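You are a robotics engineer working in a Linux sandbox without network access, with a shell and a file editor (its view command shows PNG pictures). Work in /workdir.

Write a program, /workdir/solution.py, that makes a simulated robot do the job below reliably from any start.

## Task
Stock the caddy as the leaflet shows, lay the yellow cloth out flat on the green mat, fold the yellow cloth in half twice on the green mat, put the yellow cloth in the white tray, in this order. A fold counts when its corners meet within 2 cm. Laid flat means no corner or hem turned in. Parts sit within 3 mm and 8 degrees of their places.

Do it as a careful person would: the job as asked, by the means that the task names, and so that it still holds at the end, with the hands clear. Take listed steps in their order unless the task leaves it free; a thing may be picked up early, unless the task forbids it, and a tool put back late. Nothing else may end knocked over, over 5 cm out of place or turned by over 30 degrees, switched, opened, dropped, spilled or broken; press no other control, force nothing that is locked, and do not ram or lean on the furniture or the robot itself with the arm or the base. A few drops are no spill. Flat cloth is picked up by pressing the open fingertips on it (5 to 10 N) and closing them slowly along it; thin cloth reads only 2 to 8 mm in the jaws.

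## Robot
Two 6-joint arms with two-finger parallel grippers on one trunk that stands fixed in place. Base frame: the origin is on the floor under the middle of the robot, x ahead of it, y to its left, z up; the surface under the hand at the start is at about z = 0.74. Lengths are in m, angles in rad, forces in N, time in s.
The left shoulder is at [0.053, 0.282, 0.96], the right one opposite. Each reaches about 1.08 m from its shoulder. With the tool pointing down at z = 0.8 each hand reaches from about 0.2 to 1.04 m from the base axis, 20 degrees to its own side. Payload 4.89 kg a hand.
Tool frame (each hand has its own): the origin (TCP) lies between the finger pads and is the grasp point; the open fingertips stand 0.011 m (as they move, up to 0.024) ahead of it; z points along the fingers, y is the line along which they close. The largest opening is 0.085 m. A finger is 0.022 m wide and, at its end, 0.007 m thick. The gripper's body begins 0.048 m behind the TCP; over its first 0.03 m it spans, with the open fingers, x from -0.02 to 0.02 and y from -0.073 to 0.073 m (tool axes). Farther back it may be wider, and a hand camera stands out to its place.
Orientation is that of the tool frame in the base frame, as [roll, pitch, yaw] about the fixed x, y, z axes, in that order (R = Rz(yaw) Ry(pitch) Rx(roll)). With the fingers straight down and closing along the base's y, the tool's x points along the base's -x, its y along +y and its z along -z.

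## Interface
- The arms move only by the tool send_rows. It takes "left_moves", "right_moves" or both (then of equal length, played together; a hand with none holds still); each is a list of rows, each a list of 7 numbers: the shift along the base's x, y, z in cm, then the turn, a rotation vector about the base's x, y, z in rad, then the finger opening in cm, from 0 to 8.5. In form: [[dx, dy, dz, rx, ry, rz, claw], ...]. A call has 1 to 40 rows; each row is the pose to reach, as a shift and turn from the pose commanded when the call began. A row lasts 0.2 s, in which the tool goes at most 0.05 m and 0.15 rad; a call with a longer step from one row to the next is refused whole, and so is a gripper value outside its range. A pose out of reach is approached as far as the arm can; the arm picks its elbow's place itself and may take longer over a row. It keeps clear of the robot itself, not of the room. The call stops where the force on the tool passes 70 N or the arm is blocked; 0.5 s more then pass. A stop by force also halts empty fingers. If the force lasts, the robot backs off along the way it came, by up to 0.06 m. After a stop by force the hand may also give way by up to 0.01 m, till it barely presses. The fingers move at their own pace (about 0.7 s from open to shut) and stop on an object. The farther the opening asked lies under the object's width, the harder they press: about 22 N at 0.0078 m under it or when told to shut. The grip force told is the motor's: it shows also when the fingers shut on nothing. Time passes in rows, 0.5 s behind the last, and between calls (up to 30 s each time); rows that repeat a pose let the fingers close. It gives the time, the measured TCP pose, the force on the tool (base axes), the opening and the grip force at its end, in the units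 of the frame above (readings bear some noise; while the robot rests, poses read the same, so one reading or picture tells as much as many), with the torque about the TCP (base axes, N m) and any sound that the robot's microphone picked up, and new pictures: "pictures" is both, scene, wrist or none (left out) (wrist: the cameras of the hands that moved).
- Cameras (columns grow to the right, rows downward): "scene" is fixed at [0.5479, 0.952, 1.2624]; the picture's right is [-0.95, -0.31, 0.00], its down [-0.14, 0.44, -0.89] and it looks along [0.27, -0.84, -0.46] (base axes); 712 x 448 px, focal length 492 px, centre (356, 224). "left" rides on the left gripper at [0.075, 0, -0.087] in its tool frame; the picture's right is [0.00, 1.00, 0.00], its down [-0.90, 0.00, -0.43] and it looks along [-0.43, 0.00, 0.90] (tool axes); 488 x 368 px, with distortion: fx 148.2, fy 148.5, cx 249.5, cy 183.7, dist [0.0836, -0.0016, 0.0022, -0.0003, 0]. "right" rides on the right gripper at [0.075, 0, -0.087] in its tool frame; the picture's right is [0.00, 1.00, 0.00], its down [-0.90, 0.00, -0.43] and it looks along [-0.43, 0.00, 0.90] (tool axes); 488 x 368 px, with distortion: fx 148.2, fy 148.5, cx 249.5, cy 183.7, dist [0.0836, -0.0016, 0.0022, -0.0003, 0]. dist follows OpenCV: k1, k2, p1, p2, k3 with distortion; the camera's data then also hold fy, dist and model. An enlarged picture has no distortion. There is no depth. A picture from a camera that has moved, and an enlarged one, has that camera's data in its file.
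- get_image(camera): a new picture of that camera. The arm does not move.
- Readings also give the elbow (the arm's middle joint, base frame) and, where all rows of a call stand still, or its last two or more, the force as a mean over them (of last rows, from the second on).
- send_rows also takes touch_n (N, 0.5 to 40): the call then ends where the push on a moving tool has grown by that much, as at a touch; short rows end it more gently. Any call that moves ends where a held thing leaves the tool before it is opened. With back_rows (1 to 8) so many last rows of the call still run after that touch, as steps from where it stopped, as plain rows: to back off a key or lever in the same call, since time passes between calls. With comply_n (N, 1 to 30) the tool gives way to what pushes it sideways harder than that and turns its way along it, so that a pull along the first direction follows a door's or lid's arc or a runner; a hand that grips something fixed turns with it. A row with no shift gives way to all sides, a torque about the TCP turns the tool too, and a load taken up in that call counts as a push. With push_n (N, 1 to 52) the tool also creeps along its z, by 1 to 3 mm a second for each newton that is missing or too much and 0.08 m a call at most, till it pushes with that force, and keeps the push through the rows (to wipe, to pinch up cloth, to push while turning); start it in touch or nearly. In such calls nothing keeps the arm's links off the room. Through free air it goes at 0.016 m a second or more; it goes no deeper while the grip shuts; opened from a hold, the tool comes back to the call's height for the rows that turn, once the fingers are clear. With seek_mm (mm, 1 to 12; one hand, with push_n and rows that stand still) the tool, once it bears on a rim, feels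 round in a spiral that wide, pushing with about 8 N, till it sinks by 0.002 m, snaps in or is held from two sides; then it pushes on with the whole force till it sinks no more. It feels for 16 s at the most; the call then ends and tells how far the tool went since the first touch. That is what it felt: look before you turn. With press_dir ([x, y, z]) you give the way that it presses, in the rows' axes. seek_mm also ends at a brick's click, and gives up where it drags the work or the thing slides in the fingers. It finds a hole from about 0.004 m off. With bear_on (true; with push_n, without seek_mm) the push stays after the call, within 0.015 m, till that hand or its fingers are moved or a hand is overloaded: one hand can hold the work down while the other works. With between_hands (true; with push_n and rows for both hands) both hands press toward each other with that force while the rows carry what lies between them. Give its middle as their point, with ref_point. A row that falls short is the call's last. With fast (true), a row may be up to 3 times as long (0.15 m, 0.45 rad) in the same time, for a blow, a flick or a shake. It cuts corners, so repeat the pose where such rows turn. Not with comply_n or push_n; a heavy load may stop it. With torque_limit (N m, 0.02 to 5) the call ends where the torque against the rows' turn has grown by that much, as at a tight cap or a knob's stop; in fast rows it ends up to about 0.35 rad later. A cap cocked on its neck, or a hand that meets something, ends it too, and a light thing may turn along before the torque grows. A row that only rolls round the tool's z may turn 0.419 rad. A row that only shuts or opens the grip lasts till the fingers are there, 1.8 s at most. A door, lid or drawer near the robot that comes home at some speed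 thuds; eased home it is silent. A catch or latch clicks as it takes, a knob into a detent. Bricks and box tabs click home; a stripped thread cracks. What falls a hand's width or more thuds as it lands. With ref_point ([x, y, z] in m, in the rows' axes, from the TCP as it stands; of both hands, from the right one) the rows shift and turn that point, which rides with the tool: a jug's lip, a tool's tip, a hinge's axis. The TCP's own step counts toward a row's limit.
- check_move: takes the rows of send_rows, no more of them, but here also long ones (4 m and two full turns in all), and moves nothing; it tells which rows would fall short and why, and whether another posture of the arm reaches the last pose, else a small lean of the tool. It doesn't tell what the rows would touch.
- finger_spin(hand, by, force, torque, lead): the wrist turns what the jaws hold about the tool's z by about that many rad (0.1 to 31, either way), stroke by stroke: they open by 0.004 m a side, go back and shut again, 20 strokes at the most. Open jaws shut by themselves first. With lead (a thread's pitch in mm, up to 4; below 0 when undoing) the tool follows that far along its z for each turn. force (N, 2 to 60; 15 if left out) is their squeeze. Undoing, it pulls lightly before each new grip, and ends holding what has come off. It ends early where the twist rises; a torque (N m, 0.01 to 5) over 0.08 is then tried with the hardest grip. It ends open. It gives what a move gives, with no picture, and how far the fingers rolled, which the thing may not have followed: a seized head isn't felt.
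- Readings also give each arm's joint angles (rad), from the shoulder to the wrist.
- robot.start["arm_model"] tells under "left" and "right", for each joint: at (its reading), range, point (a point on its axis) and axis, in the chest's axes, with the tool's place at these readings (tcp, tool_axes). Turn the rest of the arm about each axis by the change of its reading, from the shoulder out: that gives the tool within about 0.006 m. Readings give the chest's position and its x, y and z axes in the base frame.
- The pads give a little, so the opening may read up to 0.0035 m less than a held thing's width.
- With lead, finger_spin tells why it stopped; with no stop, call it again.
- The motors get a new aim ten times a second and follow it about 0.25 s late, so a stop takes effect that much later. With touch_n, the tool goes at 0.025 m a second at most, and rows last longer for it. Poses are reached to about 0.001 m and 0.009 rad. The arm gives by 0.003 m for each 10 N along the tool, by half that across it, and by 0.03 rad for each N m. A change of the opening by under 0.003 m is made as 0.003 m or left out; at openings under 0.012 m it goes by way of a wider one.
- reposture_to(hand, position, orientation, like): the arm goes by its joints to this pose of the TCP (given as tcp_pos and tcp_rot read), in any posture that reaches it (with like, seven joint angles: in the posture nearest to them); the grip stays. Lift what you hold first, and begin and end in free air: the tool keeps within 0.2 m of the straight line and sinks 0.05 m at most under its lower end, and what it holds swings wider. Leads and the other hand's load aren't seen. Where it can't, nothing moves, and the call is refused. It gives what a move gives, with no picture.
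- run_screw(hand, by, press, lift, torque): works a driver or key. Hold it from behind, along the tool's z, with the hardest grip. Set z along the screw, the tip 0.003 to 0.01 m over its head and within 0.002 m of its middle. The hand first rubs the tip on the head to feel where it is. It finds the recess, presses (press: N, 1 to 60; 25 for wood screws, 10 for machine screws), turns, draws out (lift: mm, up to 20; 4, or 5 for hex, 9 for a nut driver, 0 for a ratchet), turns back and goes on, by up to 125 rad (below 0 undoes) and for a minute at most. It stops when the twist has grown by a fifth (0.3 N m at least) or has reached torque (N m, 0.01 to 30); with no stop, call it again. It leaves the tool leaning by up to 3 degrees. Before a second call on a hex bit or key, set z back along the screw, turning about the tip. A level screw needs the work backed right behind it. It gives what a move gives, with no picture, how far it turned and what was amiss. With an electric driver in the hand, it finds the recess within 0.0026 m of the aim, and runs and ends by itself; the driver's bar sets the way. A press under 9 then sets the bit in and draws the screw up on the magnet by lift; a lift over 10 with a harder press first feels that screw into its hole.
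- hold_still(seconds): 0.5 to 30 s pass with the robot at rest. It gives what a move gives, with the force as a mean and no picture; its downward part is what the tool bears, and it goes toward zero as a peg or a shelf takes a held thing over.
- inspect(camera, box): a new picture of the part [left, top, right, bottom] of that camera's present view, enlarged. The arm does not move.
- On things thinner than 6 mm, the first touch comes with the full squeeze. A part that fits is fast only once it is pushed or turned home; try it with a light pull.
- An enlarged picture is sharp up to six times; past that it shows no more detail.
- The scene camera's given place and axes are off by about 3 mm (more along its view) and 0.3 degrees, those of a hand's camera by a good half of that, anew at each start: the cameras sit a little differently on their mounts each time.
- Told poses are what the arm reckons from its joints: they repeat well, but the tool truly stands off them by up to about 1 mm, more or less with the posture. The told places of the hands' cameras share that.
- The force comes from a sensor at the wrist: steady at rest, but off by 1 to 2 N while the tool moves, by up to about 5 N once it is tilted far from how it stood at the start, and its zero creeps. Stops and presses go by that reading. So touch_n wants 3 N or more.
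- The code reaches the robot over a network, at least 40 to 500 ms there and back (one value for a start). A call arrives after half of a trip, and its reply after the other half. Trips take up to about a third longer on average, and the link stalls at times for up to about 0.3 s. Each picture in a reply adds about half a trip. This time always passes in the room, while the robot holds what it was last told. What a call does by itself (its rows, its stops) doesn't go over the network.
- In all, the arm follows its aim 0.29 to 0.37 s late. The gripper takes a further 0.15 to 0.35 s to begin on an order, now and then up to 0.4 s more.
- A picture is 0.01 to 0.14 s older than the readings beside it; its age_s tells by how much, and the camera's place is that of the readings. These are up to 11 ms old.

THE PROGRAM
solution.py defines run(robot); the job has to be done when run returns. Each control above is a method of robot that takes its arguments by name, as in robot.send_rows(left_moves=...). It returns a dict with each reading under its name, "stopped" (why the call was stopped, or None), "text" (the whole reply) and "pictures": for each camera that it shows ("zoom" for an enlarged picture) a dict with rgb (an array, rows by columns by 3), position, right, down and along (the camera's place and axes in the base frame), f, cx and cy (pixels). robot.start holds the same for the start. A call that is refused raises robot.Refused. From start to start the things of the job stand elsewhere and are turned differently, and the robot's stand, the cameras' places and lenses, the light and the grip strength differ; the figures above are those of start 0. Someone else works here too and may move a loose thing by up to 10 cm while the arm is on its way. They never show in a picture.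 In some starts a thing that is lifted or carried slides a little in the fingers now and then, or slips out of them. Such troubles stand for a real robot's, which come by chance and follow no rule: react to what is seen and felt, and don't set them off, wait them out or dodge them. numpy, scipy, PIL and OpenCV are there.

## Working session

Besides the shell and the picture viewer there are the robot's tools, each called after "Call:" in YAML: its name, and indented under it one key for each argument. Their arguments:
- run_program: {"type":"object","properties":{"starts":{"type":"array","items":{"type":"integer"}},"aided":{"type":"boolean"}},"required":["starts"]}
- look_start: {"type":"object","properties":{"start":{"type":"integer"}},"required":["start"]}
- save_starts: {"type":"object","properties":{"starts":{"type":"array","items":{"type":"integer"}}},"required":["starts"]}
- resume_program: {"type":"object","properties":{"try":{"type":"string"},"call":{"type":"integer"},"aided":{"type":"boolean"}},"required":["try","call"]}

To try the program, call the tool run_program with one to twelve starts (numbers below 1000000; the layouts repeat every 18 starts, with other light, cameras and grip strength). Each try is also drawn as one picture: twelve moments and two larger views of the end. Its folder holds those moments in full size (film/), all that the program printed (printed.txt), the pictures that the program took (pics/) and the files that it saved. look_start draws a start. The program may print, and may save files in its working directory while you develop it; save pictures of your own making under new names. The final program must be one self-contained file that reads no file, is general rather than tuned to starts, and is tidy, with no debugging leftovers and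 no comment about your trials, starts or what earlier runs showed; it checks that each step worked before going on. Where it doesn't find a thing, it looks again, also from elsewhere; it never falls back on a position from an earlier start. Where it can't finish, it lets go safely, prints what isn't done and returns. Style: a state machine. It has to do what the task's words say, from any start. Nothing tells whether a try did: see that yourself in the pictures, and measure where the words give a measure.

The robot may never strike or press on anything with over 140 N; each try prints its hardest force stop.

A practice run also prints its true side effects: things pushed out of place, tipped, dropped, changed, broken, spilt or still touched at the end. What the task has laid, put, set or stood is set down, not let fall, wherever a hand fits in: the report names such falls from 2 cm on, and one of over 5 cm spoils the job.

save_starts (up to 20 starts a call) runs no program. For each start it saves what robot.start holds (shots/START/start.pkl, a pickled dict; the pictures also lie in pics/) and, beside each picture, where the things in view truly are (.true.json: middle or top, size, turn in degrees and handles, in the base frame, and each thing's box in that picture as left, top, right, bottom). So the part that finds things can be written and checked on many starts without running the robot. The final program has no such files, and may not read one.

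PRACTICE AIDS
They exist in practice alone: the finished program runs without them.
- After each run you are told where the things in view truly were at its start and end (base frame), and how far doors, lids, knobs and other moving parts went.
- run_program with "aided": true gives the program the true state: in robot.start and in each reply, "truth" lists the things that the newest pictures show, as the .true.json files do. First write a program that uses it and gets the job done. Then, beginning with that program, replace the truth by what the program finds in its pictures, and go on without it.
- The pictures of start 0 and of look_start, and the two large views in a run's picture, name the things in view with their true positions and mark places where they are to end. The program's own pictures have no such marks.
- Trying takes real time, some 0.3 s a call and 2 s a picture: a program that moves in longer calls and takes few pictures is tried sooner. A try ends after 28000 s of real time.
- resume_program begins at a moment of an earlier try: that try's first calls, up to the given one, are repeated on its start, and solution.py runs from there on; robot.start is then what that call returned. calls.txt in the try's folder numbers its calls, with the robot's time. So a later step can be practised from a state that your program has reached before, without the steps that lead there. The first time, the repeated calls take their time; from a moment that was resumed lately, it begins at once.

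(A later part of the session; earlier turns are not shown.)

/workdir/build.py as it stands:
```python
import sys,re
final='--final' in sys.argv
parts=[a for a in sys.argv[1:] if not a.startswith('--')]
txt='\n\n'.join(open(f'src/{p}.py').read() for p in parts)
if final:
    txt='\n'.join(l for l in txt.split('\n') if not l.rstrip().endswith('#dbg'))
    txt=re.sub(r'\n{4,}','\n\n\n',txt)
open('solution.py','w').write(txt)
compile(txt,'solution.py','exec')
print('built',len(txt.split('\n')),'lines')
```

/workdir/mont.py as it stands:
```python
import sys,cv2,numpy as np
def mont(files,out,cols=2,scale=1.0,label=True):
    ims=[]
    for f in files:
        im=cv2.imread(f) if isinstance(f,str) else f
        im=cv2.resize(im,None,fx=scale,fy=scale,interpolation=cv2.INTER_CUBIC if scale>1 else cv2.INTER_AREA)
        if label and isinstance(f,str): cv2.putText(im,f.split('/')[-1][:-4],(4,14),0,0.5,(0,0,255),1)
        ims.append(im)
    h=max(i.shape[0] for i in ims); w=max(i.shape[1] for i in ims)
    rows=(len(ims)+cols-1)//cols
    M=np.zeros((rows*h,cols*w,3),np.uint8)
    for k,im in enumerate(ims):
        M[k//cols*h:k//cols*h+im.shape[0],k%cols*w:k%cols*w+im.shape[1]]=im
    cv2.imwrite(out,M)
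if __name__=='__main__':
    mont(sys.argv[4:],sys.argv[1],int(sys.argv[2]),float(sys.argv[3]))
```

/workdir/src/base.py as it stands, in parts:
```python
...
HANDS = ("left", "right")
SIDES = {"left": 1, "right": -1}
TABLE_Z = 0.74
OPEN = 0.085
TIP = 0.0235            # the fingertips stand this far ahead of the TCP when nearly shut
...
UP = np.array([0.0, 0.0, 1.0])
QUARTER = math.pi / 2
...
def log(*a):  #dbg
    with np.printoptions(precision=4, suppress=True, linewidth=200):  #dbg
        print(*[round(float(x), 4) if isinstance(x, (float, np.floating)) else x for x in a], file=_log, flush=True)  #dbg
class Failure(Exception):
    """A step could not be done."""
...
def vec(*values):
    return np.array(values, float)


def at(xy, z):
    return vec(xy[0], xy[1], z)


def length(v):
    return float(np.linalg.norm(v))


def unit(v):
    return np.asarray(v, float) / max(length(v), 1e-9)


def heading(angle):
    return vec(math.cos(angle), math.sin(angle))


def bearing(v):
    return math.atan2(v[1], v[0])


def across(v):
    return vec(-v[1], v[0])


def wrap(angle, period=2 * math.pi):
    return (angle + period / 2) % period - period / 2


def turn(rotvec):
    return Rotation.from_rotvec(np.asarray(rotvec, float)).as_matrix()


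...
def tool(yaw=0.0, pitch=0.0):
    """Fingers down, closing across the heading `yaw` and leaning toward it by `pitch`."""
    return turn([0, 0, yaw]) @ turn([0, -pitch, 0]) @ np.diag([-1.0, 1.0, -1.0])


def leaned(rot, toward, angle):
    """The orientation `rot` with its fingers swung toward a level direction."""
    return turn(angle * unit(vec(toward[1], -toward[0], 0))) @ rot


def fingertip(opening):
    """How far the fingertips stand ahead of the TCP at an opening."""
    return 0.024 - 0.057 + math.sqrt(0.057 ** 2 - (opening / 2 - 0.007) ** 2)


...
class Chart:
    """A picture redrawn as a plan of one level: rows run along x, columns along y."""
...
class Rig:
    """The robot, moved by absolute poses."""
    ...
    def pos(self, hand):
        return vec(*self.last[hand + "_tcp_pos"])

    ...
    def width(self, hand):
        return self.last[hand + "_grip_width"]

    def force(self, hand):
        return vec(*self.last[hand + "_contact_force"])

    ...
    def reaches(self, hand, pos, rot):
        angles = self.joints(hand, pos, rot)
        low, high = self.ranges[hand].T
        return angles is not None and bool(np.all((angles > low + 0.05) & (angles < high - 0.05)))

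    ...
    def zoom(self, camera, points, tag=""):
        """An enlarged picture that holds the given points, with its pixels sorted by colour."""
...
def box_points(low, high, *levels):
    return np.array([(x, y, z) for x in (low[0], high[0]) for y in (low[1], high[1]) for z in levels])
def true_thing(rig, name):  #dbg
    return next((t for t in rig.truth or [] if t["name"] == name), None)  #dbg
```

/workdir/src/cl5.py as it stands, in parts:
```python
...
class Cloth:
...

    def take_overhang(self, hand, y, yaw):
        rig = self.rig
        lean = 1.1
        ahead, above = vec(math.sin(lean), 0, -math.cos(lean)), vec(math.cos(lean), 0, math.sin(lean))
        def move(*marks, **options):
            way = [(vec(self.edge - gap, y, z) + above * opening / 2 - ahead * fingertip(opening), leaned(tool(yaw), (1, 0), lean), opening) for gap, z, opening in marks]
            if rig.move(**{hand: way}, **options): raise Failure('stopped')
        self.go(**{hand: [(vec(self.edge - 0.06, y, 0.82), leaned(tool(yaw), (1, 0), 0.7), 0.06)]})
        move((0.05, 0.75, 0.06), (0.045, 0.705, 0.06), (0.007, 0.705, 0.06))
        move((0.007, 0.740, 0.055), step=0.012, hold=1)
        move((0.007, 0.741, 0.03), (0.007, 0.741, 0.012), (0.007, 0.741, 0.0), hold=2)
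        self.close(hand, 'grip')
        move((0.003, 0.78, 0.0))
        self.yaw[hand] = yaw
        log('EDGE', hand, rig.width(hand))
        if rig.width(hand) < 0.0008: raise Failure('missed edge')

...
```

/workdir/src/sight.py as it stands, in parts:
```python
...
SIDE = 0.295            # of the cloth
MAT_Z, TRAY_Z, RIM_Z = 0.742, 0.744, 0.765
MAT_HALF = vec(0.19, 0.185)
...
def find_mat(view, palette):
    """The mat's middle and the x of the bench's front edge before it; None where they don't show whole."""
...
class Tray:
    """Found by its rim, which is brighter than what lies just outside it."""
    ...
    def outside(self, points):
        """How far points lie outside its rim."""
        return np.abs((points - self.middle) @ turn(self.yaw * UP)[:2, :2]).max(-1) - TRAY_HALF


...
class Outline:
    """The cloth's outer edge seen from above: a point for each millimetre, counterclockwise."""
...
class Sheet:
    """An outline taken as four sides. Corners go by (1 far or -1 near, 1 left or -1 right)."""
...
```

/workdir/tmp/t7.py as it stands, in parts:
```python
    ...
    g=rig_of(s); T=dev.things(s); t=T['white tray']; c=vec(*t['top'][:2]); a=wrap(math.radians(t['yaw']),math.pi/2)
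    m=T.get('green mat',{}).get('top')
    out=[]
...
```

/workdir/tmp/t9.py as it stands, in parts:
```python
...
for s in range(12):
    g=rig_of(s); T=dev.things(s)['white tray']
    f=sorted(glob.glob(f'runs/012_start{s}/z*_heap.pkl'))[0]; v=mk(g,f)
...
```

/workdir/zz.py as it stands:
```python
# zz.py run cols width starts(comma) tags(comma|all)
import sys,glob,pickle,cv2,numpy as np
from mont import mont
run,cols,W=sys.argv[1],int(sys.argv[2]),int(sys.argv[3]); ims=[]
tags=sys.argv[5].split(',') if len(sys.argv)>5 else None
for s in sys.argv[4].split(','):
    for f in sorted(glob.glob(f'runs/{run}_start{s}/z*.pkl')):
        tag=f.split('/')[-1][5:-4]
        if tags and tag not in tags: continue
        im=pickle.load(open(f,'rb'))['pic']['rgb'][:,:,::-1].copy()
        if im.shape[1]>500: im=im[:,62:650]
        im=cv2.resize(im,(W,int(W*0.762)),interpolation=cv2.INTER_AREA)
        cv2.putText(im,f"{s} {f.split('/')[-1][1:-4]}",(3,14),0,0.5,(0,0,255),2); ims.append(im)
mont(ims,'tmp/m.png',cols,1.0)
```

```bash
cd /workdir
cat > src/hands.py <<'E'


# ---------------------------------------------------------------- handling cloth

class Hands:
    """The moves by which the hands handle cloth. Places are those of the fingertips."""

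    LAYER = 0.0008          # jaws that read more than this hold cloth
    YAW_LIMIT = 2.6

    def __init__(self, rig):
        self.rig = rig
        self.yaw = {hand: 0.0 for hand in HANDS}
        self.span = 0.0

    def tip(self, hand):
        return self.rig.pos(hand) + TIP * self.rig.rot(hand)[:, 2]

    def holds(self, hand):
        return self.rig.grip[hand] == 0 and self.rig.width(hand) > self.LAYER

    def least_lean(self, hand, tip, rot):
        """How far the hand has to lean outward from `rot` to reach `tip`, and the orientation it then has."""
        for angle in np.arange(0, 1.0, 0.02):
            tilted = leaned(rot, (tip - self.rig.shoulder[hand])[:2], angle)
            if self.rig.reaches(hand, tip - TIP * tilted[:, 2], tilted):
                return angle, tilted
        return math.inf, rot

    def pose(self, hand, tip, rot, opening=None):
        rot = self.least_lean(hand, tip, rot)[1]
        return tip - TIP * rot[:, 2], rot, opening

    def move(self, **orders):
        """Rig.move, which fails where a hand is stopped, falls short or loses its cloth."""
        holders = [hand for hand in HANDS if self.holds(hand)]
        stop = self.rig.move(**orders)
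        if stop:
            raise Failure(stop)
        for hand in HANDS:
            if hand in holders and self.rig.grip[hand] == 0 and not self.holds(hand):
                raise Failure(f"the cloth slipped from the {hand} hand")
            goal = orders[hand][-1][0] if hand in orders else None
            if goal is not None and length(goal - self.rig.pos(hand)) > 0.012:
                raise Failure(f"the {hand} hand fell short")

    def go(self, **orders):
        """Takes left= and right= lists of (place, orientation[, opening])."""
        for hand in HANDS:
            if hand in orders:
                orders[hand] = [self.pose(hand, *mark) for mark in orders[hand]]
        self.move(**orders)

    def swivel(self, hand, place, yaw, opening=None):
        """Marks that take an upright hand to a place and a yaw, turning by way of the front."""
        start, before = self.tip(hand), self.yaw[hand]
        self.yaw[hand] = yaw = float(np.clip(yaw, -self.YAW_LIMIT, self.YAW_LIMIT))
        return [((start + place) / 2, tool((before + yaw) / 2), opening), (place, tool(yaw))]

    def park(self, hand):
        self.yaw[hand] = 0.0
        return vec(0.55, SIDES[hand] * 0.4, 1.0), tool(), OPEN

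    def look(self, hand, place, pitch, low, high, tag=""):
        self.yaw[hand] = 0.0
        self.go(**{hand: [(place, tool(0, pitch), OPEN)]}, hold=1)
        view = self.rig.zoom(hand, box_points(low, high, MAT_Z), tag)
        truth(self.rig)  #dbg
        return view

    def outline(self, hand, place, pitch, low, high, tag=""):
        chart = Chart(self.look(hand, place, pitch, low, high, tag), low, high, MAT_Z + 0.001)
        return Outline(chart, self.rig.palette[hand])

    def pinch(self, **spots):
        """Presses open fingertips on the cloth at each (place, yaw) and closes them, which raises a ridge."""
        opening, ways = 0.048, {}
        for hand, (point, yaw) in spots.items():
            ways[hand] = [(at(point, MAT_Z + height), tool(yaw), opening) for height in (0.08, 0.03, 0.009)]
            self.yaw[hand] = yaw
        self.go(**ways)
        for widths in ([opening] * 5, [0.6 * opening] * 2, [0.3 * opening] * 2, [0, 0]):
            self.move(**{hand: [(None, None, width) for width in widths] for hand in spots},
                      grip_step=0.009, push_n=8, press_dir=[0, 0, -1])
        self.go(**{hand: [(self.tip(hand) + 0.025 * UP, self.rig.rot(hand))] for hand in spots}, step=0.013)
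        log('PINCH', {h: self.rig.width(h) for h in spots})  #dbg
        if any(self.rig.width(hand) < 0.0018 for hand in spots):
            raise Failure("the pinch raised no ridge")

    def take_overhang(self, edge, splay=0.0, **spots):
        """Grips the cloth by its faces where it overhangs the bench's edge, at each (y, yaw)."""
        def orientation(hand, lean):
            return turn(-SIDES[hand] * splay * UP) @ leaned(tool(self.yaw[hand]), (1, 0), lean)

        def lower_finger(*marks, **options):
            ways = {}
            for hand, (y, _) in spots.items():
                rot = orientation(hand, 1.1)
                upward = rot[:, 1] * np.sign(rot[2, 1])
                ways[hand] = [(vec(edge - gap - 0.011 * splay, y, z) + upward * opening / 2
                               - rot[:, 2] * fingertip(opening), rot, opening) for gap, z, opening in marks]
            self.move(**ways, **options)

        self.yaw.update({hand: yaw for hand, (_, yaw) in spots.items()})
        self.go(**{hand: [(vec(edge - 0.06, y + SIDES[hand] * 0.2 * splay, 0.82), orientation(hand, 0.7), 0.065)]
                   for hand, (y, _) in spots.items()})
        lower_finger((0.05, 0.75, 0.065), (0.045, 0.698, 0.065), (0.007, 0.698, 0.065))
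        lower_finger((0.007, TABLE_Z, 0.055), step=0.012, hold=1)
        lower_finger((0.007, 0.741, 0.03), (0.007, 0.741, 0.012), (0.007, 0.741, 0.0), hold=2)
        for h in spots: self.close(h, 'grip')  #dbg
        lower_finger((0.003, 0.77, 0.0))
        log('EDGE', {h: self.rig.width(h) for h in spots})  #dbg
        if not all(self.holds(hand) for hand in spots):
            raise Failure("missed the overhanging cloth")

    def join(self):
        """Takes the hands as a pair; gives their middle, and how far their line is turned from the y axis."""
        left, right = (self.tip(hand)[:2] for hand in HANDS)
        self.span = length(left - right)
        return (left + right) / 2, wrap(bearing(left - right) - QUARTER)

    def pair(self, *marks, turned=0.0, inward=0.35, **options):
        """Carries the pair through marks of (middle, height over the mat, lean), fingers swung `inward`."""
        spin = turn(turned * UP)
        self.go(**{hand: [(at(middle, MAT_Z + height) + spin @ vec(0, side * self.span / 2, 0),
                           spin @ leaned(leaned(tool(self.yaw[hand]), (0, -side), inward), (1, 0), lean))
                          for middle, height, lean in marks] for hand, side in SIDES.items()}, **options)

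    def stretch(self, mark, limit, **posture):
        """Parts the pair until the cloth between them pulls; tells whether it did within `limit`."""
        def tension():
            self.pair(mark, hold=2, **posture)
            return (self.rig.force("right") - self.rig.force("left")) @ unit(self.tip("left") - self.tip("right")) / 2

        slack = tension()
        while self.span < limit:
            self.span += 0.007
            if tension() - slack > 1.5:
                return True
        return False

    def release(self, *hands, opening=0.02):
        """Opens the fingers and draws them back and up."""
        self.move(**{hand: [(None, None, opening)] for hand in hands}, hold=1)
        back = {hand: self.tip(hand) - self.rig.rot(hand)[:, 2] * (0.04, 0.04, 0.018) for hand in hands}
        self.go(**{hand: [(back[hand] + lift * UP, self.rig.rot(hand)) for lift in (0, 0.08)] for hand in hands})

    def close(self, hand, tag):  #dbg
        t = self.tip(hand)  #dbg
        self.rig.zoom(hand, box_points(t[:2] - 0.04, t[:2] + 0.04, t[2] - 0.03, t[2] + 0.03), tag); truth(self.rig)  #dbg
    def side(self, tag, hands=HANDS):  #dbg
        t = np.mean([self.tip(h) for h in hands], 0)  #dbg
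        self.rig.zoom('scene', box_points(t[:2] - 0.2, t[:2] + 0.2, 0.7, t[2] + 0.03), tag); truth(self.rig)  #dbg
def truth(rig, tag=None):  #dbg
    c = true_thing(rig, 'yellow cloth')  #dbg
    if c:  #dbg
        p = np.array(c['own_corners']); d = sorted(round(1000 * length(p[i] - p[j])) for i in range(4) for j in range(i))  #dbg
        log('RES ' + tag if tag else '   cloth', d, c['own_corners'], c['lies_open'], c['top_z'])  #dbg
E
cat > src/cloth.py <<'E'


class ClothWork:
    """The states in which the cloth is spread, folded and put away. Each one returns the next.

    A pinch from above creases a corner for good, so corners are taken only where they overhang the bench's edge.
    """

    OVERHANG = 0.023
    TRAIL = heading(-0.35)      # the way in which the cloth is first drawn over the edge

    def __init__(self, rig):
        self.rig, self.hands = rig, Hands(rig)
        self.mat = self.edge = self.tray = self.sheet = None
        self.trail_yaw, self.pinches = 0.0, 0

    def survey(self):
        """Finds the mat, the bench's edge and the tray."""
        hands = self.hands
        hands.go(right=[hands.park("right")])
        for x, y in ((0.78, 0.0), (0.84, -0.08), (0.74, 0.1)):
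            view = hands.look("left", vec(x, y, 1.07), 0.1, (x - 0.22, y - 0.27), (x + 0.3, y + 0.27), "mat")
            found = find_mat(view, self.rig.palette["left"])
            if found:
                break
        else:
            raise Failure("the mat doesn't show")
        self.mat, self.edge = found
        log('BENCH', self.mat, self.edge, true_thing(self.rig, 'green mat'))  #dbg
        hands.go(left=[hands.park("left")])
        self.find_tray()
        return self.pick_up

    def find_tray(self):
        guess = self.tray.middle if self.tray else self.mat + (0.17, -0.33)
        for offset in ((0, 0), (0.05, -0.08), (-0.08, 0.08)):
            low, high = guess + offset - 0.25, guess + offset + 0.25
            view = self.hands.look("right", at(guess + offset - (0.09, 0), 1.0), 0.35, low, high, "findtray")
            tray = Tray(view, self.rig.palette["right"], low, high)
            log('TRAY', tray.score, tray.middle, tray.yaw, true_thing(self.rig, 'white tray'))  #dbg
            if tray.score > 0.45:
                self.tray = tray
                return
        raise Failure("the tray doesn't show")

    def find_cloth(self):
        """The cloth's outline from close above, wherever it lies beside the caddy."""
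        low, high = (self.edge - 0.08, self.mat[1] - 0.7), self.mat + (0.35, 0.22)
        for y in (-0.22, -0.42, 0.0):
            try:
                place = vec(self.edge + 0.15, self.mat[1] + y, 1.1)
                points = self.hands.outline("right", place, 0.15, low, high, "seek").points
                near, far = points.min(0) - 0.04, points.max(0) + 0.04
                return self.hands.outline("right", at((near + far) / 2 - (0.04, 0), 1.0), 0.2, near, far, "heap")
            except Failure as why:
                trouble = why
        raise trouble

    def hem_spots(self, outline):
        """Spots on a hem a little way from a corner, as (flaw, place, yaw, bearing of the farthest corner)."""
        for corner in outline.corners():
            for way in (1, -1):
                for distance in (80, 70, 60):
                    point, along, _ = outline.line(corner.index, way, distance - 24, distance + 25)
                    inward, yaw = way * across(along), wrap(bearing(along) - QUARTER, math.pi)
                    point = point + (0.013 + 0.004 * (self.pinches % 3)) * inward
                    fingers = point + np.outer((-0.036, 0.036), along)
                    if (fingers[:, 0].min() > self.edge + 0.006 and self.tray.outside(fingers).min() > 0.02
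                            and self.hands.least_lean("right", at(point, MAT_Z + 0.08), tool(yaw))[0] == 0):
                        rough = outline.line(corner.index, way, 5, distance + 20)[2]
                        yield (corner.flaw + rough / 0.001 - distance / 30, point, yaw,
                               bearing(0.75 * along + inward))

    def pick_up(self):
        """Pinches a hem near a corner: hung from there, the cloth has one corner lowest and another next."""
        outline = self.find_cloth()
        middle = math.inf, outline.middle, 0.0, math.pi
        flaw, point, yaw, farthest = min([*self.hem_spots(outline), middle], key=lambda spot: spot[0])
        log('HEM', flaw, point, yaw, farthest, outline.corners())  #dbg
        self.pinches += 1
        self.hands.pinch(right=(point, yaw))
        self.pinches = 0
        self.trail_yaw = wrap(yaw + bearing(-self.TRAIL) - farthest)
        return self.first_corner

    def edge_outline(self, hand, y, reach, tag=""):
        place = vec(self.edge - 0.09, y + SIDES[hand] * 0.02, 0.87)
        return self.hands.outline(hand, place, 0.35, (self.edge - 0.13, y - reach), (self.edge + 0.1, y + reach), tag)

    def draw_to_edge(self, holder, taker, y):
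        """Pulls the cloth until its trailing corner just overhangs; gives its y, or None if it can't be taken."""
        hands = self.hands
        for _ in range(8):
            outline = self.edge_outline(taker, y, 0.18, "trail" + taker)
            tip = outline.points[outline.points[:, 0].argmin()]
            overhang, y = self.edge - tip[0], tip[1]
            log('overhang', overhang, y)  #dbg
            if overhang < self.OVERHANG + 0.009:
                break
            way = unit(hands.tip(holder)[:2] - tip)
            pull = at(way, 0) * max(0.55 * (overhang - self.OVERHANG), 0.008) / max(way[0], 0.6)
            hands.go(**{holder: [(hands.tip(holder) + pull, self.rig.rot(holder))]}, step=0.02)
        corner = min(outline.corners(), key=lambda corner: length(corner.tip - tip))
        log('CORNER', corner, length(corner.tip - hands.tip(holder)[:2]))  #dbg
        if not 0.013 < overhang < 0.04 or abs(corner.angle - QUARTER) > 0.4 or corner.blunt > 0.005:
            return None
        return (outline.points[outline.points[:, 0] < self.edge - 0.006, 1].mean() + y) / 2

    def first_corner(self):
        """Trails the hanging cloth over the bench's edge, where the left hand takes its last corner."""
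        hands = self.hands
        start = vec(self.edge - 0.06, self.mat[1] + 0.1)
        hands.go(right=[(at(hands.tip("right"), 1.1), tool(hands.yaw["right"]))])
        for twist in (0.0, 0.9, -0.9, 1.8, -1.8):
            hands.go(right=hands.swivel("right", at(start + 0.14 * self.TRAIL, 1.16), wrap(self.trail_yaw + twist)))
            marks = ((0, 1.16), (0, 0.97), (0.2, 0.8), (0.26, 0.775))
            hands.go(right=[(at(start + run * self.TRAIL, z), tool(hands.yaw["right"])) for run, z in marks], step=0.035)
            y = self.draw_to_edge("right", "left", start[1] - 0.02)
            if y is not None:
                hands.take_overhang(self.edge, left=(y, QUARTER))
                return self.second_corner
            hands.go(left=[hands.park("left")])
        raise Failure("no corner trails open")

    def second_corner(self):
        """Stretches the cloth from the pinch to that corner and trails it again: a corner next to it comes last."""
        hands = self.hands
        middle, turned = hands.join()
        hands.span -= 0.02
        hands.yaw = {"left": 0.0, "right": max(hands.yaw["right"] - turned, -hands.YAW_LIMIT)}
        hands.pair((middle, 0.1, 0), turned=turned)

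        def mark(x, height, lean=0.0):
            return vec(self.edge + x, self.mat[1] - 0.08), height, lean

        hands.pair(mark(0.08, 0.29), turned=turned / 2)
        hands.stretch(mark(0.08, 0.29), 0.4)
        log('SPAN PC', hands.span); hands.side('hangCP')  #dbg
        depth = SIDE ** 2 / max(hands.span + 0.025, SIDE + 0.005)
        hands.pair(mark(-0.07, 0.29), mark(-0.07, 0.08), mark(0.05, 0.06), mark(depth - 0.08, 0.02, -0.3), step=0.035)
        y = hands.tip("left")[1] - math.sqrt(SIDE ** 2 - depth ** 2)
        hands.release("right", opening=0.03)
        y = self.draw_to_edge("left", "right", y)
        if y is None:
            raise Failure("the second corner doesn't trail open")
        hands.take_overhang(self.edge, right=(y, QUARTER))
        return self.offer_hem

    def offer_hem(self):
        """Hangs the cloth from the two corners and trails it until its other hem just overhangs."""
        hands = self.hands
        hands.go(left=[(hands.tip("left") + 0.07 * UP, tool())],
                 right=[(hands.tip("right") + (0.03, 0, 0.07), leaned(tool(QUARTER), (1, 0), 0.6))])
        _, turned = hands.join()
        hands.span = min(hands.span, 0.26) - 0.02

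        def mark(x, height, lean=0.0):
            return vec(self.edge + x, self.mat[1] - 0.03), height, lean

        hands.pair(mark(0.12, 0.2), turned=turned / 2)
        taut = hands.stretch(mark(0.1, 0.33), SIDE)
        log('SPAN CD', hands.span, taut); hands.side('hangCD')  #dbg
        if not taut or hands.span < SIDE - 0.045:
            raise Failure("the hands don't hold the two ends of a hem")
        hands.pair(mark(-0.06, 0.33), mark(-0.06, 0.16), mark(0.12, 0.06), mark(0.2, 0.02, -0.2), step=0.035)
        hands.pair(mark(SIDE - self.OVERHANG - 0.022, 0.012, -0.25), step=0.02)
        hands.release(*HANDS)
        return self.lay_out

    def mat_outline(self, tag=""):
        hands = self.hands
        hands.go(right=[hands.park("right")])
        low, high = (self.edge - 0.06, self.mat[1] - 0.24), self.mat + 0.21
        return hands.outline("left", at(self.mat - (0.1, 0), 0.99), 0.15, low, high, tag)

    def overhanging_corners(self, outline):
        """For each hand, the corner that overhangs on its side."""
        corners = {}
        for hand, side in SIDES.items():
            corners[hand] = corner = outline.points[(outline.points @ vec(-1, side)).argmax()]
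            if not 0.011 < self.edge - corner[0] < 0.042:
                raise Failure("the cloth's end doesn't overhang as it should")
        return corners

    def take_end(self, corners):
        """Both hands take the overhanging end of the cloth just inside its corners."""
        self.hands.take_overhang(self.edge, 0.15, **{hand: (corners[hand][1] - side * 0.015, -side * QUARTER)
                                                     for hand, side in SIDES.items()})
        return self.hands.join()[0]

    def lay_out(self):
        """Takes that hem, lifts the cloth and lays it on the mat, from the far side to the near."""
        hands = self.hands
        hands.go(left=[hands.park("left")], right=[hands.park("right")])
        outline = self.edge_outline("left", self.mat[1] - 0.03, 0.22, "hem")
        log('HEMEND', [self.edge - outline.points[(outline.points @ vec(-1, s)).argmax()][0] for s in (1, -1)])  #dbg
        corners = self.overhanging_corners(outline)
        if abs(length(corners["left"] - corners["right"]) - SIDE) > 0.025:
            raise Failure("the overhanging hem isn't straight")
        hands.go(left=[(vec(self.edge - 0.08, self.mat[1] + 0.15, 0.87), tool())])
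        middle = self.take_end(corners)

        def mark(x, height, lean):
            return self.mat + (x, 0), height, lean

        hands.pair((middle + (0.03, 0), 0.1, 0.8), mark(-0.08, 0.26, 0.3), mark(0.02, 0.33, 0.2), inward=0.15, step=0.035)
        hands.pair(mark(0.18, 0.31, 0.35), inward=0.15, step=0.03, hold=3)
        hands.side('hangAB')  #dbg
        hands.pair(mark(0.17, 0.275, 0.35), mark(0.02, 0.13, 0.55), mark(-0.09, 0.03, 0.8), mark(-0.137, 0.012, 0.9),
                   inward=0.15, step=0.035)
        hands.release(*HANDS)
        return self.check_flat

    def measure(self, lengths, slack, tag=""):
        """Looks at the cloth on the mat, which has to be a clean sheet of these lengths along y and x."""
        self.sheet = sheet = Sheet(self.mat_outline(tag))
        truth(self.rig, tag); log('SHEET', sheet)  #dbg
        if np.abs(sheet.lengths - 2 * lengths).max() > slack or sheet.blunt > 0.01 or sheet.rough > 0.003:
            raise Failure("the cloth doesn't lie as it should")
        return sheet

    def check_flat(self):
        sheet = self.measure([SIDE, SIDE], 0.015, "flat")
        if np.any(np.abs([*sheet.corner.values()] - self.mat) > MAT_HALF + 0.003):
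            raise Failure("the cloth lies partly off the mat")
        return self.fold_once

    def fold_once(self):
        """Lifts the cloth by its middle line and lays it doubled, one end just over the bench's edge."""
        hands, corner = self.hands, self.sheet.corner
        ends = {hand: (corner[1, side] + corner[-1, side]) / 2 for hand, side in SIDES.items()}
        line = unit(ends["left"] - ends["right"])
        hands.go(left=[(at(ends["left"], 0.9), tool(-QUARTER))], right=[(at(ends["right"], 0.9), tool(-QUARTER))])
        hands.pinch(**{hand: (ends[hand] - side * 0.013 * line, bearing(line) - math.pi) for hand, side in SIDES.items()})
        middle, _ = hands.join()
        hands.yaw = {hand: -QUARTER for hand in HANDS}
        hands.span -= 0.005
        hands.stretch((middle - (0.02, 0), 0.18, 0), SIDE - 0.01, inward=0)
        log('SPAN F', hands.span)  #dbg

        def mark(y, height, lean):
            return vec(self.edge + SIDE / 2 - 0.02, self.mat[1] + SPINE * y), height, SPINE * lean

        hands.pair(mark(0.0, 0.18, 0), turned=QUARTER / 2, inward=0)
        hands.pair(mark(-0.11, 0.17, -0.2), turned=QUARTER, inward=0, hold=2)
        hands.pair(mark(-0.1, 0.125, -0.3), mark(0.0, 0.035, -0.6), mark(0.04, 0.016, -0.7),
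                   turned=QUARTER, inward=0, step=0.025)
        hands.release(*HANDS)
        hands.go(left=[hands.park("left")], right=[(hands.tip("right") + 0.08 * UP, tool())])
        return self.fold_twice

    def fold_twice(self):
        """Takes the overhanging end, both layers, and carries it over onto the far end."""
        hands = self.hands
        corner = self.measure([SIDE / 2 + 0.004, SIDE + 0.004], 0.014, "fold1").corner
        near, far = ([corner[end, side] for side in (1, -1)] for end in (-1, 1))
        overhang = self.edge - np.array(near)[:, 0]
        log('OVER', overhang)  #dbg
        if overhang.min() < 0.011 or overhang.max() > 0.036:
            raise Failure("the fold's end doesn't overhang as it should")
        hands.go(left=[(vec(self.edge - 0.05, near[0][1] + 0.08, 0.9), tool())])
        start = self.take_end(dict(zip(HANDS, near)))
        turned = sum(bearing(left - right) - QUARTER for left, right in (near, far))
        goal = np.mean(far, 0) - (0.0085 + overhang.mean(), 0)
        for share, height, lean in ((0.13, 0.08, 0.8), (0.4, 0.125, 0.3), (0.68, 0.115, -0.1), (0.89, 0.05, -0.15)):
            hands.pair((start + share * (goal - start), height, lean), turned=share * turned, inward=0.15, step=0.02)
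        hands.pair((goal, 0.012, -0.1), turned=turned, inward=0.15, step=0.02, hold=1)
        hands.go(**{h: [(hands.tip(h) + (0.008, 0, 0), self.rig.rot(h), 0.018)] for h in HANDS}, hold=1)
        hands.go(**{h: [(hands.tip(h) + away, self.rig.rot(h)) for away in ((0.025, 0, 0), (0.03, 0, 0.07))]
                    for h in HANDS}, step=0.01)
        return self.put_away

    def put_away(self):
        """Tows the folded cloth by one corner over the tray's rim and along its diagonal."""
        hands = self.hands
        self.measure([SIDE / 2 + 0.004] * 2, 0.02, "fold2")
        hands.go(left=[hands.park("left")])
        self.find_tray()
        end = SPINE
        corner = self.sheet.corner
        behind = unit(corner[-end, 1] - corner[end, -1])
        spot = corner[end, -1] + 0.026 * behind
        rot = tool(bearing(-behind))

        def low(height, opening):
            return at(spot, MAT_Z + height) - rot[:, 2] * fingertip(opening), rot, opening

        hands.move(right=[low(0.1, 0.08), low(0.05, 0.08), low(0.002, 0.08)], hold=1)
        for opening in (0.06, 0.04, 0.025, 0.012, 0, 0):
            hands.move(right=[low(0.0015, opening)], hold=1)
        log('TOWGRIP', self.rig.width('right')); hands.close('right', 'towgrip')  #dbg
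        if not hands.holds("right"):
            raise Failure("missed the folded cloth")
        way = heading(self.tray.yaw - QUARTER / 2)
        marks = [(spot + 0.02 * unit(way - behind), 0.015)] + [(self.tray.middle + run * way, height) for run, height in (
            (-0.19, 0.035), (-0.15, 0.045), (-0.06, 0.045), (0.01, 0.04), (0.05, 0.025), (0.072, 0.008))]
        path, here, trailer = [], at(spot, MAT_Z), spot + 0.06 * behind
        for point, height in marks:
            goal = at(point, TRAY_Z + height)
            for place in np.linspace(here, goal, math.ceil(length(goal - here) / 0.014) + 1)[1:]:
                ahead = unit(place[:2] - trailer)
                trailer = place[:2] - 0.06 * ahead
                path.append((place, tool(bearing(ahead))))
            here = goal
        half = len(path) - 10  #dbg
        hands.go(right=path[:half], swing=0.1); hands.side('tow', ['right']); path = path[half:]  #dbg
        hands.go(right=path, swing=0.1)
        hands.release("right", opening=0.05)
        return self.check_tray

    def check_tray(self):
        hands, tray = self.hands, self.tray
        outline = hands.outline("right", at(tray.middle - (0.09, 0), 0.95), 0.35, tray.middle - 0.16, tray.middle + 0.16, "tray")
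        truth(self.rig, 'tray'); log('INTRAY', tray.outside(outline.points).max(), outline.area)  #dbg
        hands.go(right=[hands.park("right")])
        return None

    def lay_down(self):
        """Trails what is still held out on the mat and clears the hands away."""
        hands, rig = self.hands, self.rig
        holder = next((hand for hand in ("right", "left") if hands.holds(hand)), None)
        for hand in HANDS:
            if hand != holder:
                rig.move(**{hand: [(None, None, max(rig.grip[hand], 0.03))]}, hold=1)
            if hands.tip(hand)[2] < 0.85:
                back = rig.pos(hand) - (0.04, 0, 0) * rig.rot(hand)[:, 2]
                rig.move(**{hand: [(back, None, None), (back + 0.1 * UP, None, None)]})
        for hand in HANDS:
            if hand != holder:
                hands.go(**{hand: [(at(hands.tip(hand), 1.0), rig.rot(hand)), hands.park(hand)]})
        if holder:
            marks = ((-0.13, 1.14), (-0.13, 1.06), (0.1, 0.8), (0.17, 0.765))
            way = [(vec(self.edge + 0.17, self.mat[1] - 0.03 + SIDES[holder] * y, z), tool()) for y, z in marks]
            hands.go(**{holder: [(at(hands.tip(holder), 1.1), tool()), *way]}, step=0.035)
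            hands.release(holder, opening=0.03)
            hands.go(**{holder: [hands.park(holder)]})
        return self.pick_up if self.tray else self.survey
SPINE = -1  #dbg
E
cat > src/exp21.py <<'E'


def drive(rig, job, state, limit):
    fails = 0
    while state:
        log("STATE", state.__name__, rig.last["time"])
        try:
            state = state()
        except Failure as why:
            fails += 1
            log("FAIL", state.__name__, why); print("FAIL", state.__name__, str(why)[:50])
            job.hands.side("fail")
            if fails >= limit: return
            state = job.lay_down


def run(robot):
    global SPINE
    SPINE = 1 if int(robot.start["right_tcp_pos"][0] * 1e4) % 2 else -1
    log("SPINE", SPINE)
    rig = Rig(robot)
    job = ClothWork(rig)
    rig.move(left=[(vec(0.7, 0.2, 1.05), tool(), OPEN)])
    try:
        drive(rig, job, job.survey, 2)
    except Exception as e:
        import traceback; log(traceback.format_exc()); print(repr(e)[:200])
    print("time", rig.last["time"])
E
python3 build.py base colour items sight hands cloth exp21
cat > lg.sh <<'E'
#!/bin/bash
# lg.sh run starts(comma) [grep pattern] [width]
for s in ${2//,/ }; do echo "== $s"; grep -v '^  #\|^   cloth' runs/$1_start$s/log.txt | grep -E "${3:-.}" | cut -c1-${4:-150}; done
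E
chmod +x lg.sh
```

```text
built 1177 lines
```

Call:
run_program:
  starts: [0,5,8]
  aided: true

```text
start 0: the program ran to its end; ended at 75 s after 55 calls; force stops 0; side effects: optics cloth is still touched; picture: runs/031_start0/film.png
truly, at the start (base frame, m): air blower middle [0.714, 0.305, 0.802], turned -87.0 degrees; acetone dropper middle [0.736, 0.206, 0.785], turned 82.0 degrees; alcohol dropper middle [0.827, 0.185, 0.785], turned 103.0 degrees; swab tube middle [0.786, 0.275, 0.787], turned 131.0 degrees; inspection loupe middle [0.674, 0.237, 0.763], turned -80.0 degrees; lens tissue pack middle [0.709, 0.521, 0.771], turned 114.0 degrees; finger cot tub middle [0.777, 0.381, 0.765], turned -3.0 degrees; lens brush middle [0.696, 0.436, 0.786], turned -100.0 degrees; yellow cloth middle [0.731, -0.386, 0.759], its own corners [[0.697, -0.3, 0.741], [0.743, -0.351, 0.741], [0.735, -0.356, 0.778], [0.627, -0.472, 0.741]], 29% lying open; green mat top [0.82, -0.02, 0.742], turned -90.0 degrees; white tray top [0.999, -0.338, 0.744], turned -70.0 degrees; white tray middle [0.999, -0.338, 0.752], turned -70.0 degrees; cleaning caddy middle [0.89, 0.34, 0.754], turned -90.0 degrees
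truly, at the end (base frame, m): air blower middle [0.714, 0.305, 0.802], turned -87.0 degrees; acetone dropper middle [0.736, 0.206, 0.785], turned 82.0 degrees; alcohol dropper middle [0.827, 0.185, 0.785], turned 103.0 degrees; swab tube middle [0.786, 0.275, 0.787], turned 131.0 degrees; inspection loupe middle [0.674, 0.237, 0.763], turned -80.0 degrees; lens tissue pack middle [0.709, 0.521, 0.771], turned 114.0 degrees; finger cot tub middle [0.777, 0.381, 0.765], turned -3.0 degrees; lens brush middle [0.696, 0.436, 0.786], turned -100.0 degrees; yellow cloth middle [0.752, -0.005, 0.78], its own corners [[0.75, -0.017, 0.744], [0.588, -0.055, 0.755], [0.652, 0.025, 0.743], [0.874, -0.016, 0.82]], 35% lying open; green mat top [0.82, -0.02, 0.742], turned -90.0 degrees; white tray top [0.999, -0.338, 0.744], turned -70.0 degrees; cleaning caddy middle [0.89, 0.34, 0.754], turned -90.0 degrees; white tray middle [0.999, -0.338, 0.752], turned -70.0 degrees
FAIL first_corner missed the overhanging cloth
FAIL lay_down the left hand fell short
time 75.1

start 5: the program ran to its end; ended at 144 s after 89 calls; force stops 0; side effects: optics cloth is still touched; picture: runs/031_start5/film.png
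truly, at the start (base frame, m): air blower middle [0.781, 0.209, 0.802], turned -16.0 degrees; acetone dropper middle [0.707, 0.46, 0.785], turned -130.0 degrees; alcohol dropper middle [0.695, 0.191, 0.785], turned 140.0 degrees; swab tube middle [0.823, 0.289, 0.787], turned 0.0 degrees; inspection loupe middle [0.771, 0.308, 0.763], turned -100.0 degrees; lens tissue pack middle [0.785, 0.409, 0.771], turned 47.0 degrees; finger cot tub middle [0.786, 0.14, 0.765], turned -67.0 degrees; lens brush middle [0.689, 0.284, 0.786], turned -109.0 degrees; yellow cloth middle [0.771, -0.395, 0.758], its own corners [[0.725, -0.301, 0.741], [0.796, -0.323, 0.744], [0.807, -0.346, 0.767], [0.696, -0.52, 0.741]], 31% lying open; green mat top [0.87, -0.07, 0.742], turned -90.0 degrees; white tray top [1.092, -0.367, 0.744], turned -68.0 degrees
truly, at the end (base frame, m): air blower middle [0.781, 0.209, 0.802], turned -16.0 degrees; acetone dropper middle [0.707, 0.46, 0.785], turned -130.0 degrees; alcohol dropper middle [0.695, 0.191, 0.785], turned 140.0 degrees; swab tube middle [0.823, 0.289, 0.787], turned 0.0 degrees; inspection loupe middle [0.771, 0.308, 0.763], turned -100.0 degrees; lens tissue pack middle [0.785, 0.409, 0.771], turned 47.0 degrees; finger cot tub middle [0.786, 0.14, 0.765], turned -67.0 degrees; lens brush middle [0.689, 0.284, 0.786], turned -109.0 degrees; yellow cloth middle [0.568, -0.013, 1.03], its own corners [[0.636, -0.034, 0.962], [0.594, -0.02, 1.103], [0.61, -0.037, 0.957], [0.548, 0.007, 0.857]], 15% lying open; green mat top [0.87, -0.07, 0.742], turned -90.0 degrees; white tray top [1.092, -0.367, 0.744], turned -68.0 degrees
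FAIL first_corner missed the overhanging cloth
FAIL first_corner the right hand fell short
time 143.7

start 8: the program ran to its end; ended at 76 s after 39 calls; force stops 0; side effects: none; picture: runs/031_start8/film.png
truly, at the start (base frame, m): air blower middle [0.771, 0.219, 0.802], turned -117.0 degrees; acetone dropper middle [0.771, 0.43, 0.785], turned -159.0 degrees; alcohol dropper middle [0.758, 0.141, 0.785], turned -93.0 degrees; swab tube middle [0.733, 0.493, 0.787], turned -97.0 degrees; inspection loupe middle [0.654, 0.203, 0.763], turned -70.0 degrees; lens tissue pack middle [0.618, 0.311, 0.771], turned 104.0 degrees; finger cot tub middle [0.683, 0.374, 0.765], turned -55.0 degrees; lens brush middle [0.764, 0.288, 0.786], turned -69.0 degrees; yellow cloth middle [0.733, -0.369, 0.759], its own corners [[0.694, -0.279, 0.741], [0.772, -0.318, 0.742], [0.783, -0.343, 0.754], [0.63, -0.43, 0.741]], 28% lying open; green mat top [0.82, -0.07, 0.742], turned -90.0 degrees; white tray top [0.958, -0.396, 0.744], turned -89.0 degrees
truly, at the end (base frame, m): air blower middle [0.771, 0.219, 0.802], turned -117.0 degrees; acetone dropper middle [0.771, 0.43, 0.785], turned -159.0 degrees; alcohol dropper middle [0.758, 0.141, 0.785], turned -93.0 degrees; swab tube middle [0.733, 0.493, 0.787], turned -97.0 degrees; inspection loupe middle [0.654, 0.203, 0.763], turned -70.0 degrees; lens tissue pack middle [0.618, 0.311, 0.771], turned 104.0 degrees; finger cot tub middle [0.683, 0.374, 0.765], turned -55.0 degrees; lens brush middle [0.764, 0.288, 0.786], turned -69.0 degrees; yellow cloth middle [0.757, -0.148, 0.753], its own corners [[0.763, -0.042, 0.746], [0.746, -0.034, 0.743], [0.698, -0.085, 0.746], [0.718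, -0.24, 0.76]], 36% lying open; green mat top [0.82, -0.07, 0.742], turned -90.0 degrees; white tray top [0.958, -0.396, 0.744], turned -89.0 degrees; white tray middle [0.958, -0.396, 0.752], turned -89.0 degrees; cleaning caddy middle [0.89, 0.29, 0.754], turned -90.0 degrees
FAIL first_corner the right hand fell short
FAIL pick_up stopped in row 2 (right hand): the held thing left
time 76.3
```

```bash
cd /workdir; ./lg.sh 031 0,5,8 . 190; grep -B4 '^FAIL' runs/031_start{0,5,8}/log.txt | cut -d/ -f2- | grep -v ' cloth \[' | cut -c1-200; python3 zz.py 031 6 300 0,5,8 mat,findtray,heap,trailleft,grip
```

```text
== 0
SPINE -1
STATE survey 2.4
MAT [ 0.633 -0.206] [1.009 0.159] [0.376 0.365]
BENCH [ 0.821  -0.0235] 0.558 {'name': 'green mat', 'top': [0.82, -0.02, 0.742], 'size': [0.37, 0.38], 'yaw': -90.0}
TRAY 0.9577 [ 0.9996 -0.3404] 0.3546 {'name': 'white tray', 'top': [0.999, -0.338, 0.744], 'size': [0.21, 0.21], 'yaw': -70.0}
STATE pick_up 11.7
HEM -0.2711 [ 0.6769 -0.4125] -0.565 0.0785 [C([ 0.627 -0.475] a88 b1.7 f1.7), C([ 0.73  -0.519] a113 b1.4 f4.2), C([ 0.843 -0.402] a78 b3.7 f4.8), C([ 0.683 -0.306] a107 b0.6 f3.7), C([ 0.6
PINCH {'right': 0.0028}
STATE first_corner 27.9
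overhang 0.0888 0.0176
overhang 0.0756 -0.0152
overhang 0.0623 -0.0342
overhang 0.0468 -0.0399
overhang 0.0419 -0.0417
overhang 0.0368 -0.0455
overhang 0.0324 -0.0485
overhang 0.029 -0.0491
CORNER C([ 0.528 -0.05 ] a87 b1.1 f1.9) 0.3395
EDGE {'left': 0.0}
FAIL first_corner missed the overhanging cloth
STATE lay_down 69.2
FAIL lay_down the left hand fell short
== 5
SPINE -1
STATE survey 3.1
MAT [ 0.678 -0.252] [1.055 0.115] [0.377 0.367]
BENCH [ 0.8665 -0.0685] 0.56 {'name': 'green mat', 'top': [0.87, -0.07, 0.742], 'size': [0.37, 0.38], 'yaw': -90.0}
TRAY 0.9165 [ 1.087  -0.3658] 0.3946 {'name': 'white tray', 'top': [1.092, -0.367, 0.744], 'size': [0.21, 0.21], 'yaw': -68.0}
STATE pick_up 12.9
HEM 0.5065 [ 0.7543 -0.5115] -1.5682 0.9299 [C([ 0.695 -0.52 ] a89 b1.3 f1.7), C([ 0.8   -0.518] a133 b0.4 f6.1), C([ 0.871 -0.416] a111 b3.4 f8.3), C([ 0.847 -0.375] a147 b3.7 f15.1), C([ 0
PINCH {'right': 0.0023}
STATE first_corner 30.7
overhang 0.083 0.0053
overhang 0.074 -0.0054
overhang 0.0584 -0.0124
overhang 0.045 -0.0114
overhang 0.039 -0.0109
overhang 0.0284 0.0161
CORNER C([0.534 0.02 ] a113 b0.2 f4.6) 0.3271
overhang 0.0776 0.0075
overhang 0.0659 0.0084
overhang 0.0526 0.0062
overhang 0.0474 0.0002
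overhang 0.0429 -0.0038
overhang 0.0366 -0.0048
overhang 0.0317 -0.0073
CORNER C([ 0.529 -0.004] a99 b0.4 f2.4) 0.327
EDGE {'left': 0.0}
FAIL first_corner missed the overhanging cloth
STATE lay_down 93.7
STATE pick_up 115.4
HEM 3.109 [ 0.6902 -0.0228] -0.5363 -1.1798 [C([ 0.742 -0.296] a68 b0.6 f4.7), C([ 0.786 -0.005] a102 b4.0 f5.3), C([0.718 0.053] a77 b2.8 f4.2)]
PINCH {'right': 0.0023}
STATE first_corner 136.1
FAIL first_corner the right hand fell short
== 8
SPINE 1
STATE survey 1.6
MAT [ 0.632 -0.251] [1.009 0.115] [0.377 0.366]
BENCH [ 0.8205 -0.068 ] 0.5615 {'name': 'green mat', 'top': [0.82, -0.07, 0.742], 'size': [0.37, 0.38], 'yaw': -90.0}
TRAY 0.8361 [ 0.9565 -0.3965] 0.0146 {'name': 'white tray', 'top': [0.958, -0.396, 0.744], 'size': [0.21, 0.21], 'yaw': -89.0}
STATE pick_up 11.1
HEM -0.4085 [ 0.6825 -0.459 ] 0.8935 0.25 [C([ 0.628 -0.43 ] a90 b1.3 f1.3), C([ 0.835 -0.41 ] a85 b1.5 f2.3), C([ 0.778 -0.347] a154 b0.3 f12.0), C([ 0.767 -0.317] a170 b0.0 f12.0), C([ 0.6
PINCH {'right': 0.0025}
STATE first_corner 28.1
FAIL first_corner the right hand fell short
STATE lay_down 38.1
STATE pick_up 55.1
HEM -0.039 [ 0.8261 -0.1278] -0.1512 -2.6493 [C([ 0.719 -0.254] a168 b0.0 f14.2), C([ 0.72  -0.296] a88 b0.5 f1.3), C([ 0.785 -0.287] a87 b5.7 f5.8), C([ 0.782 -0.269] a48 b3.2 f7.8), C([ 0.
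FAIL pick_up stopped in row 2 (right hand): the held thing left the tool; the commanded pose is now the measured one
031_start0/log.txt-  #48 zoom left grip
031_start0/log.txt-  #49 t=69.2 l:[0.5337, -0.0437, 0.7807] F[1.3, 2.4, 1.0] w0.0 g16.0
031_start0/log.txt-EDGE {'left': 0.0}
031_start0/log.txt:FAIL first_corner missed the overhanging cloth
--
031_start0/log.txt-  #51 t=71.0 l:[0.5337, -0.0437, 0.7807] F[1.5, 2.2, 1.0] w0.03 g0.1
031_start0/log.txt-  #52 t=72.5 l:[0.4983, -0.0443, 0.8808] F[1.2, 2.5, 1.6] w0.03 g0.0
031_start0/log.txt-  #53 t=74.0 r:[0.8638, -0.0123, 0.8986] F[0.1, 0.3, -1.2] w0.0028 g19.8
031_start0/log.txt-  #54 t=75.1 l:[0.4985, -0.0442, 0.9487] F[1.9, 2.6, 1.4] w0.03 g0.0 left hand out of reach, approached as far as the arm can: row 2 (row 2: the arm would meet the other arm; short 
031_start0/log.txt:FAIL lay_down the left hand fell short
--
031_start5/log.txt-  #65 zoom left grip
031_start5/log.txt-  #66 t=93.7 l:[0.5365, -0.0197, 0.781] F[3.0, 1.0, -2.1] w0.0 g30.4
031_start5/log.txt-EDGE {'left': 0.0}
031_start5/log.txt:FAIL first_corner missed the overhanging cloth
--
031_start5/log.txt-STATE first_corner 136.1
031_start5/log.txt-  #86 t=138.4 r:[0.6903, -0.0229, 1.1232] F[0.0, -0.2, -0.3] w0.0023 g40.0
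031_start5/log.txt-  #87 t=142.4 r:[0.6317, -0.0166, 1.1836] F[-0.3, 0.4, -0.2] w0.0023 g39.7
031_start5/log.txt-  #88 t=143.7 r:[0.5797, 0.0005, 1.184] F[0.4, -1.0, -0.3] w0.0023 g40.3 right hand out of reach, approached as far as the arm can: row 3 (row 3: joint 6 at its end (1 is at the sho
031_start5/log.txt:FAIL first_corner the right hand fell short
--
031_start8/log.txt-STATE first_corner 28.1
031_start8/log.txt-  #18 t=30.4 r:[0.6823, -0.4583, 1.123] F[-0.1, 0.3, -0.3] w0.0025 g27.9
031_start8/log.txt-  #19 t=36.8 r:[0.6331, -0.0167, 1.1842] F[0.1, 0.0, -0.1] w0.0025 g28.6
031_start8/log.txt-  #20 t=38.1 r:[0.5818, 0.0011, 1.1837] F[-0.1, 0.4, 0.0] w0.0025 g28.2 right hand out of reach, approached as far as the arm can: row 3 (row 3: joint 6 at its end (1 is at the shou
031_start8/log.txt:FAIL first_corner the right hand fell short
--
031_start8/log.txt-  #35 t=66.6 r:[0.827, -0.1281, 0.7672] F[0.0, -0.8, 8.6] w0.0285 g3.1
031_start8/log.txt-  #36 t=68.4 r:[0.827, -0.1279, 0.7677] F[1.2, -2.0, 7.3] w0.0139 g3.3
031_start8/log.txt-  #37 t=75.1 r:[0.827, -0.128, 0.7677] F[0.1, -1.9, 9.2] w0.0077 g5.6
031_start8/log.txt-  #38 t=76.3 r:[0.8253, -0.1278, 0.7882] F[0.6, 0.0, -0.4] w0.0 g15.6 stopped in row 2 (right hand): the held thing left the tool; the commanded pose is now the measured one
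031_start8/log.txt:FAIL pick_up stopped in row 2 (right hand): the held thing left the tool; the commanded pose is now the measured one
```

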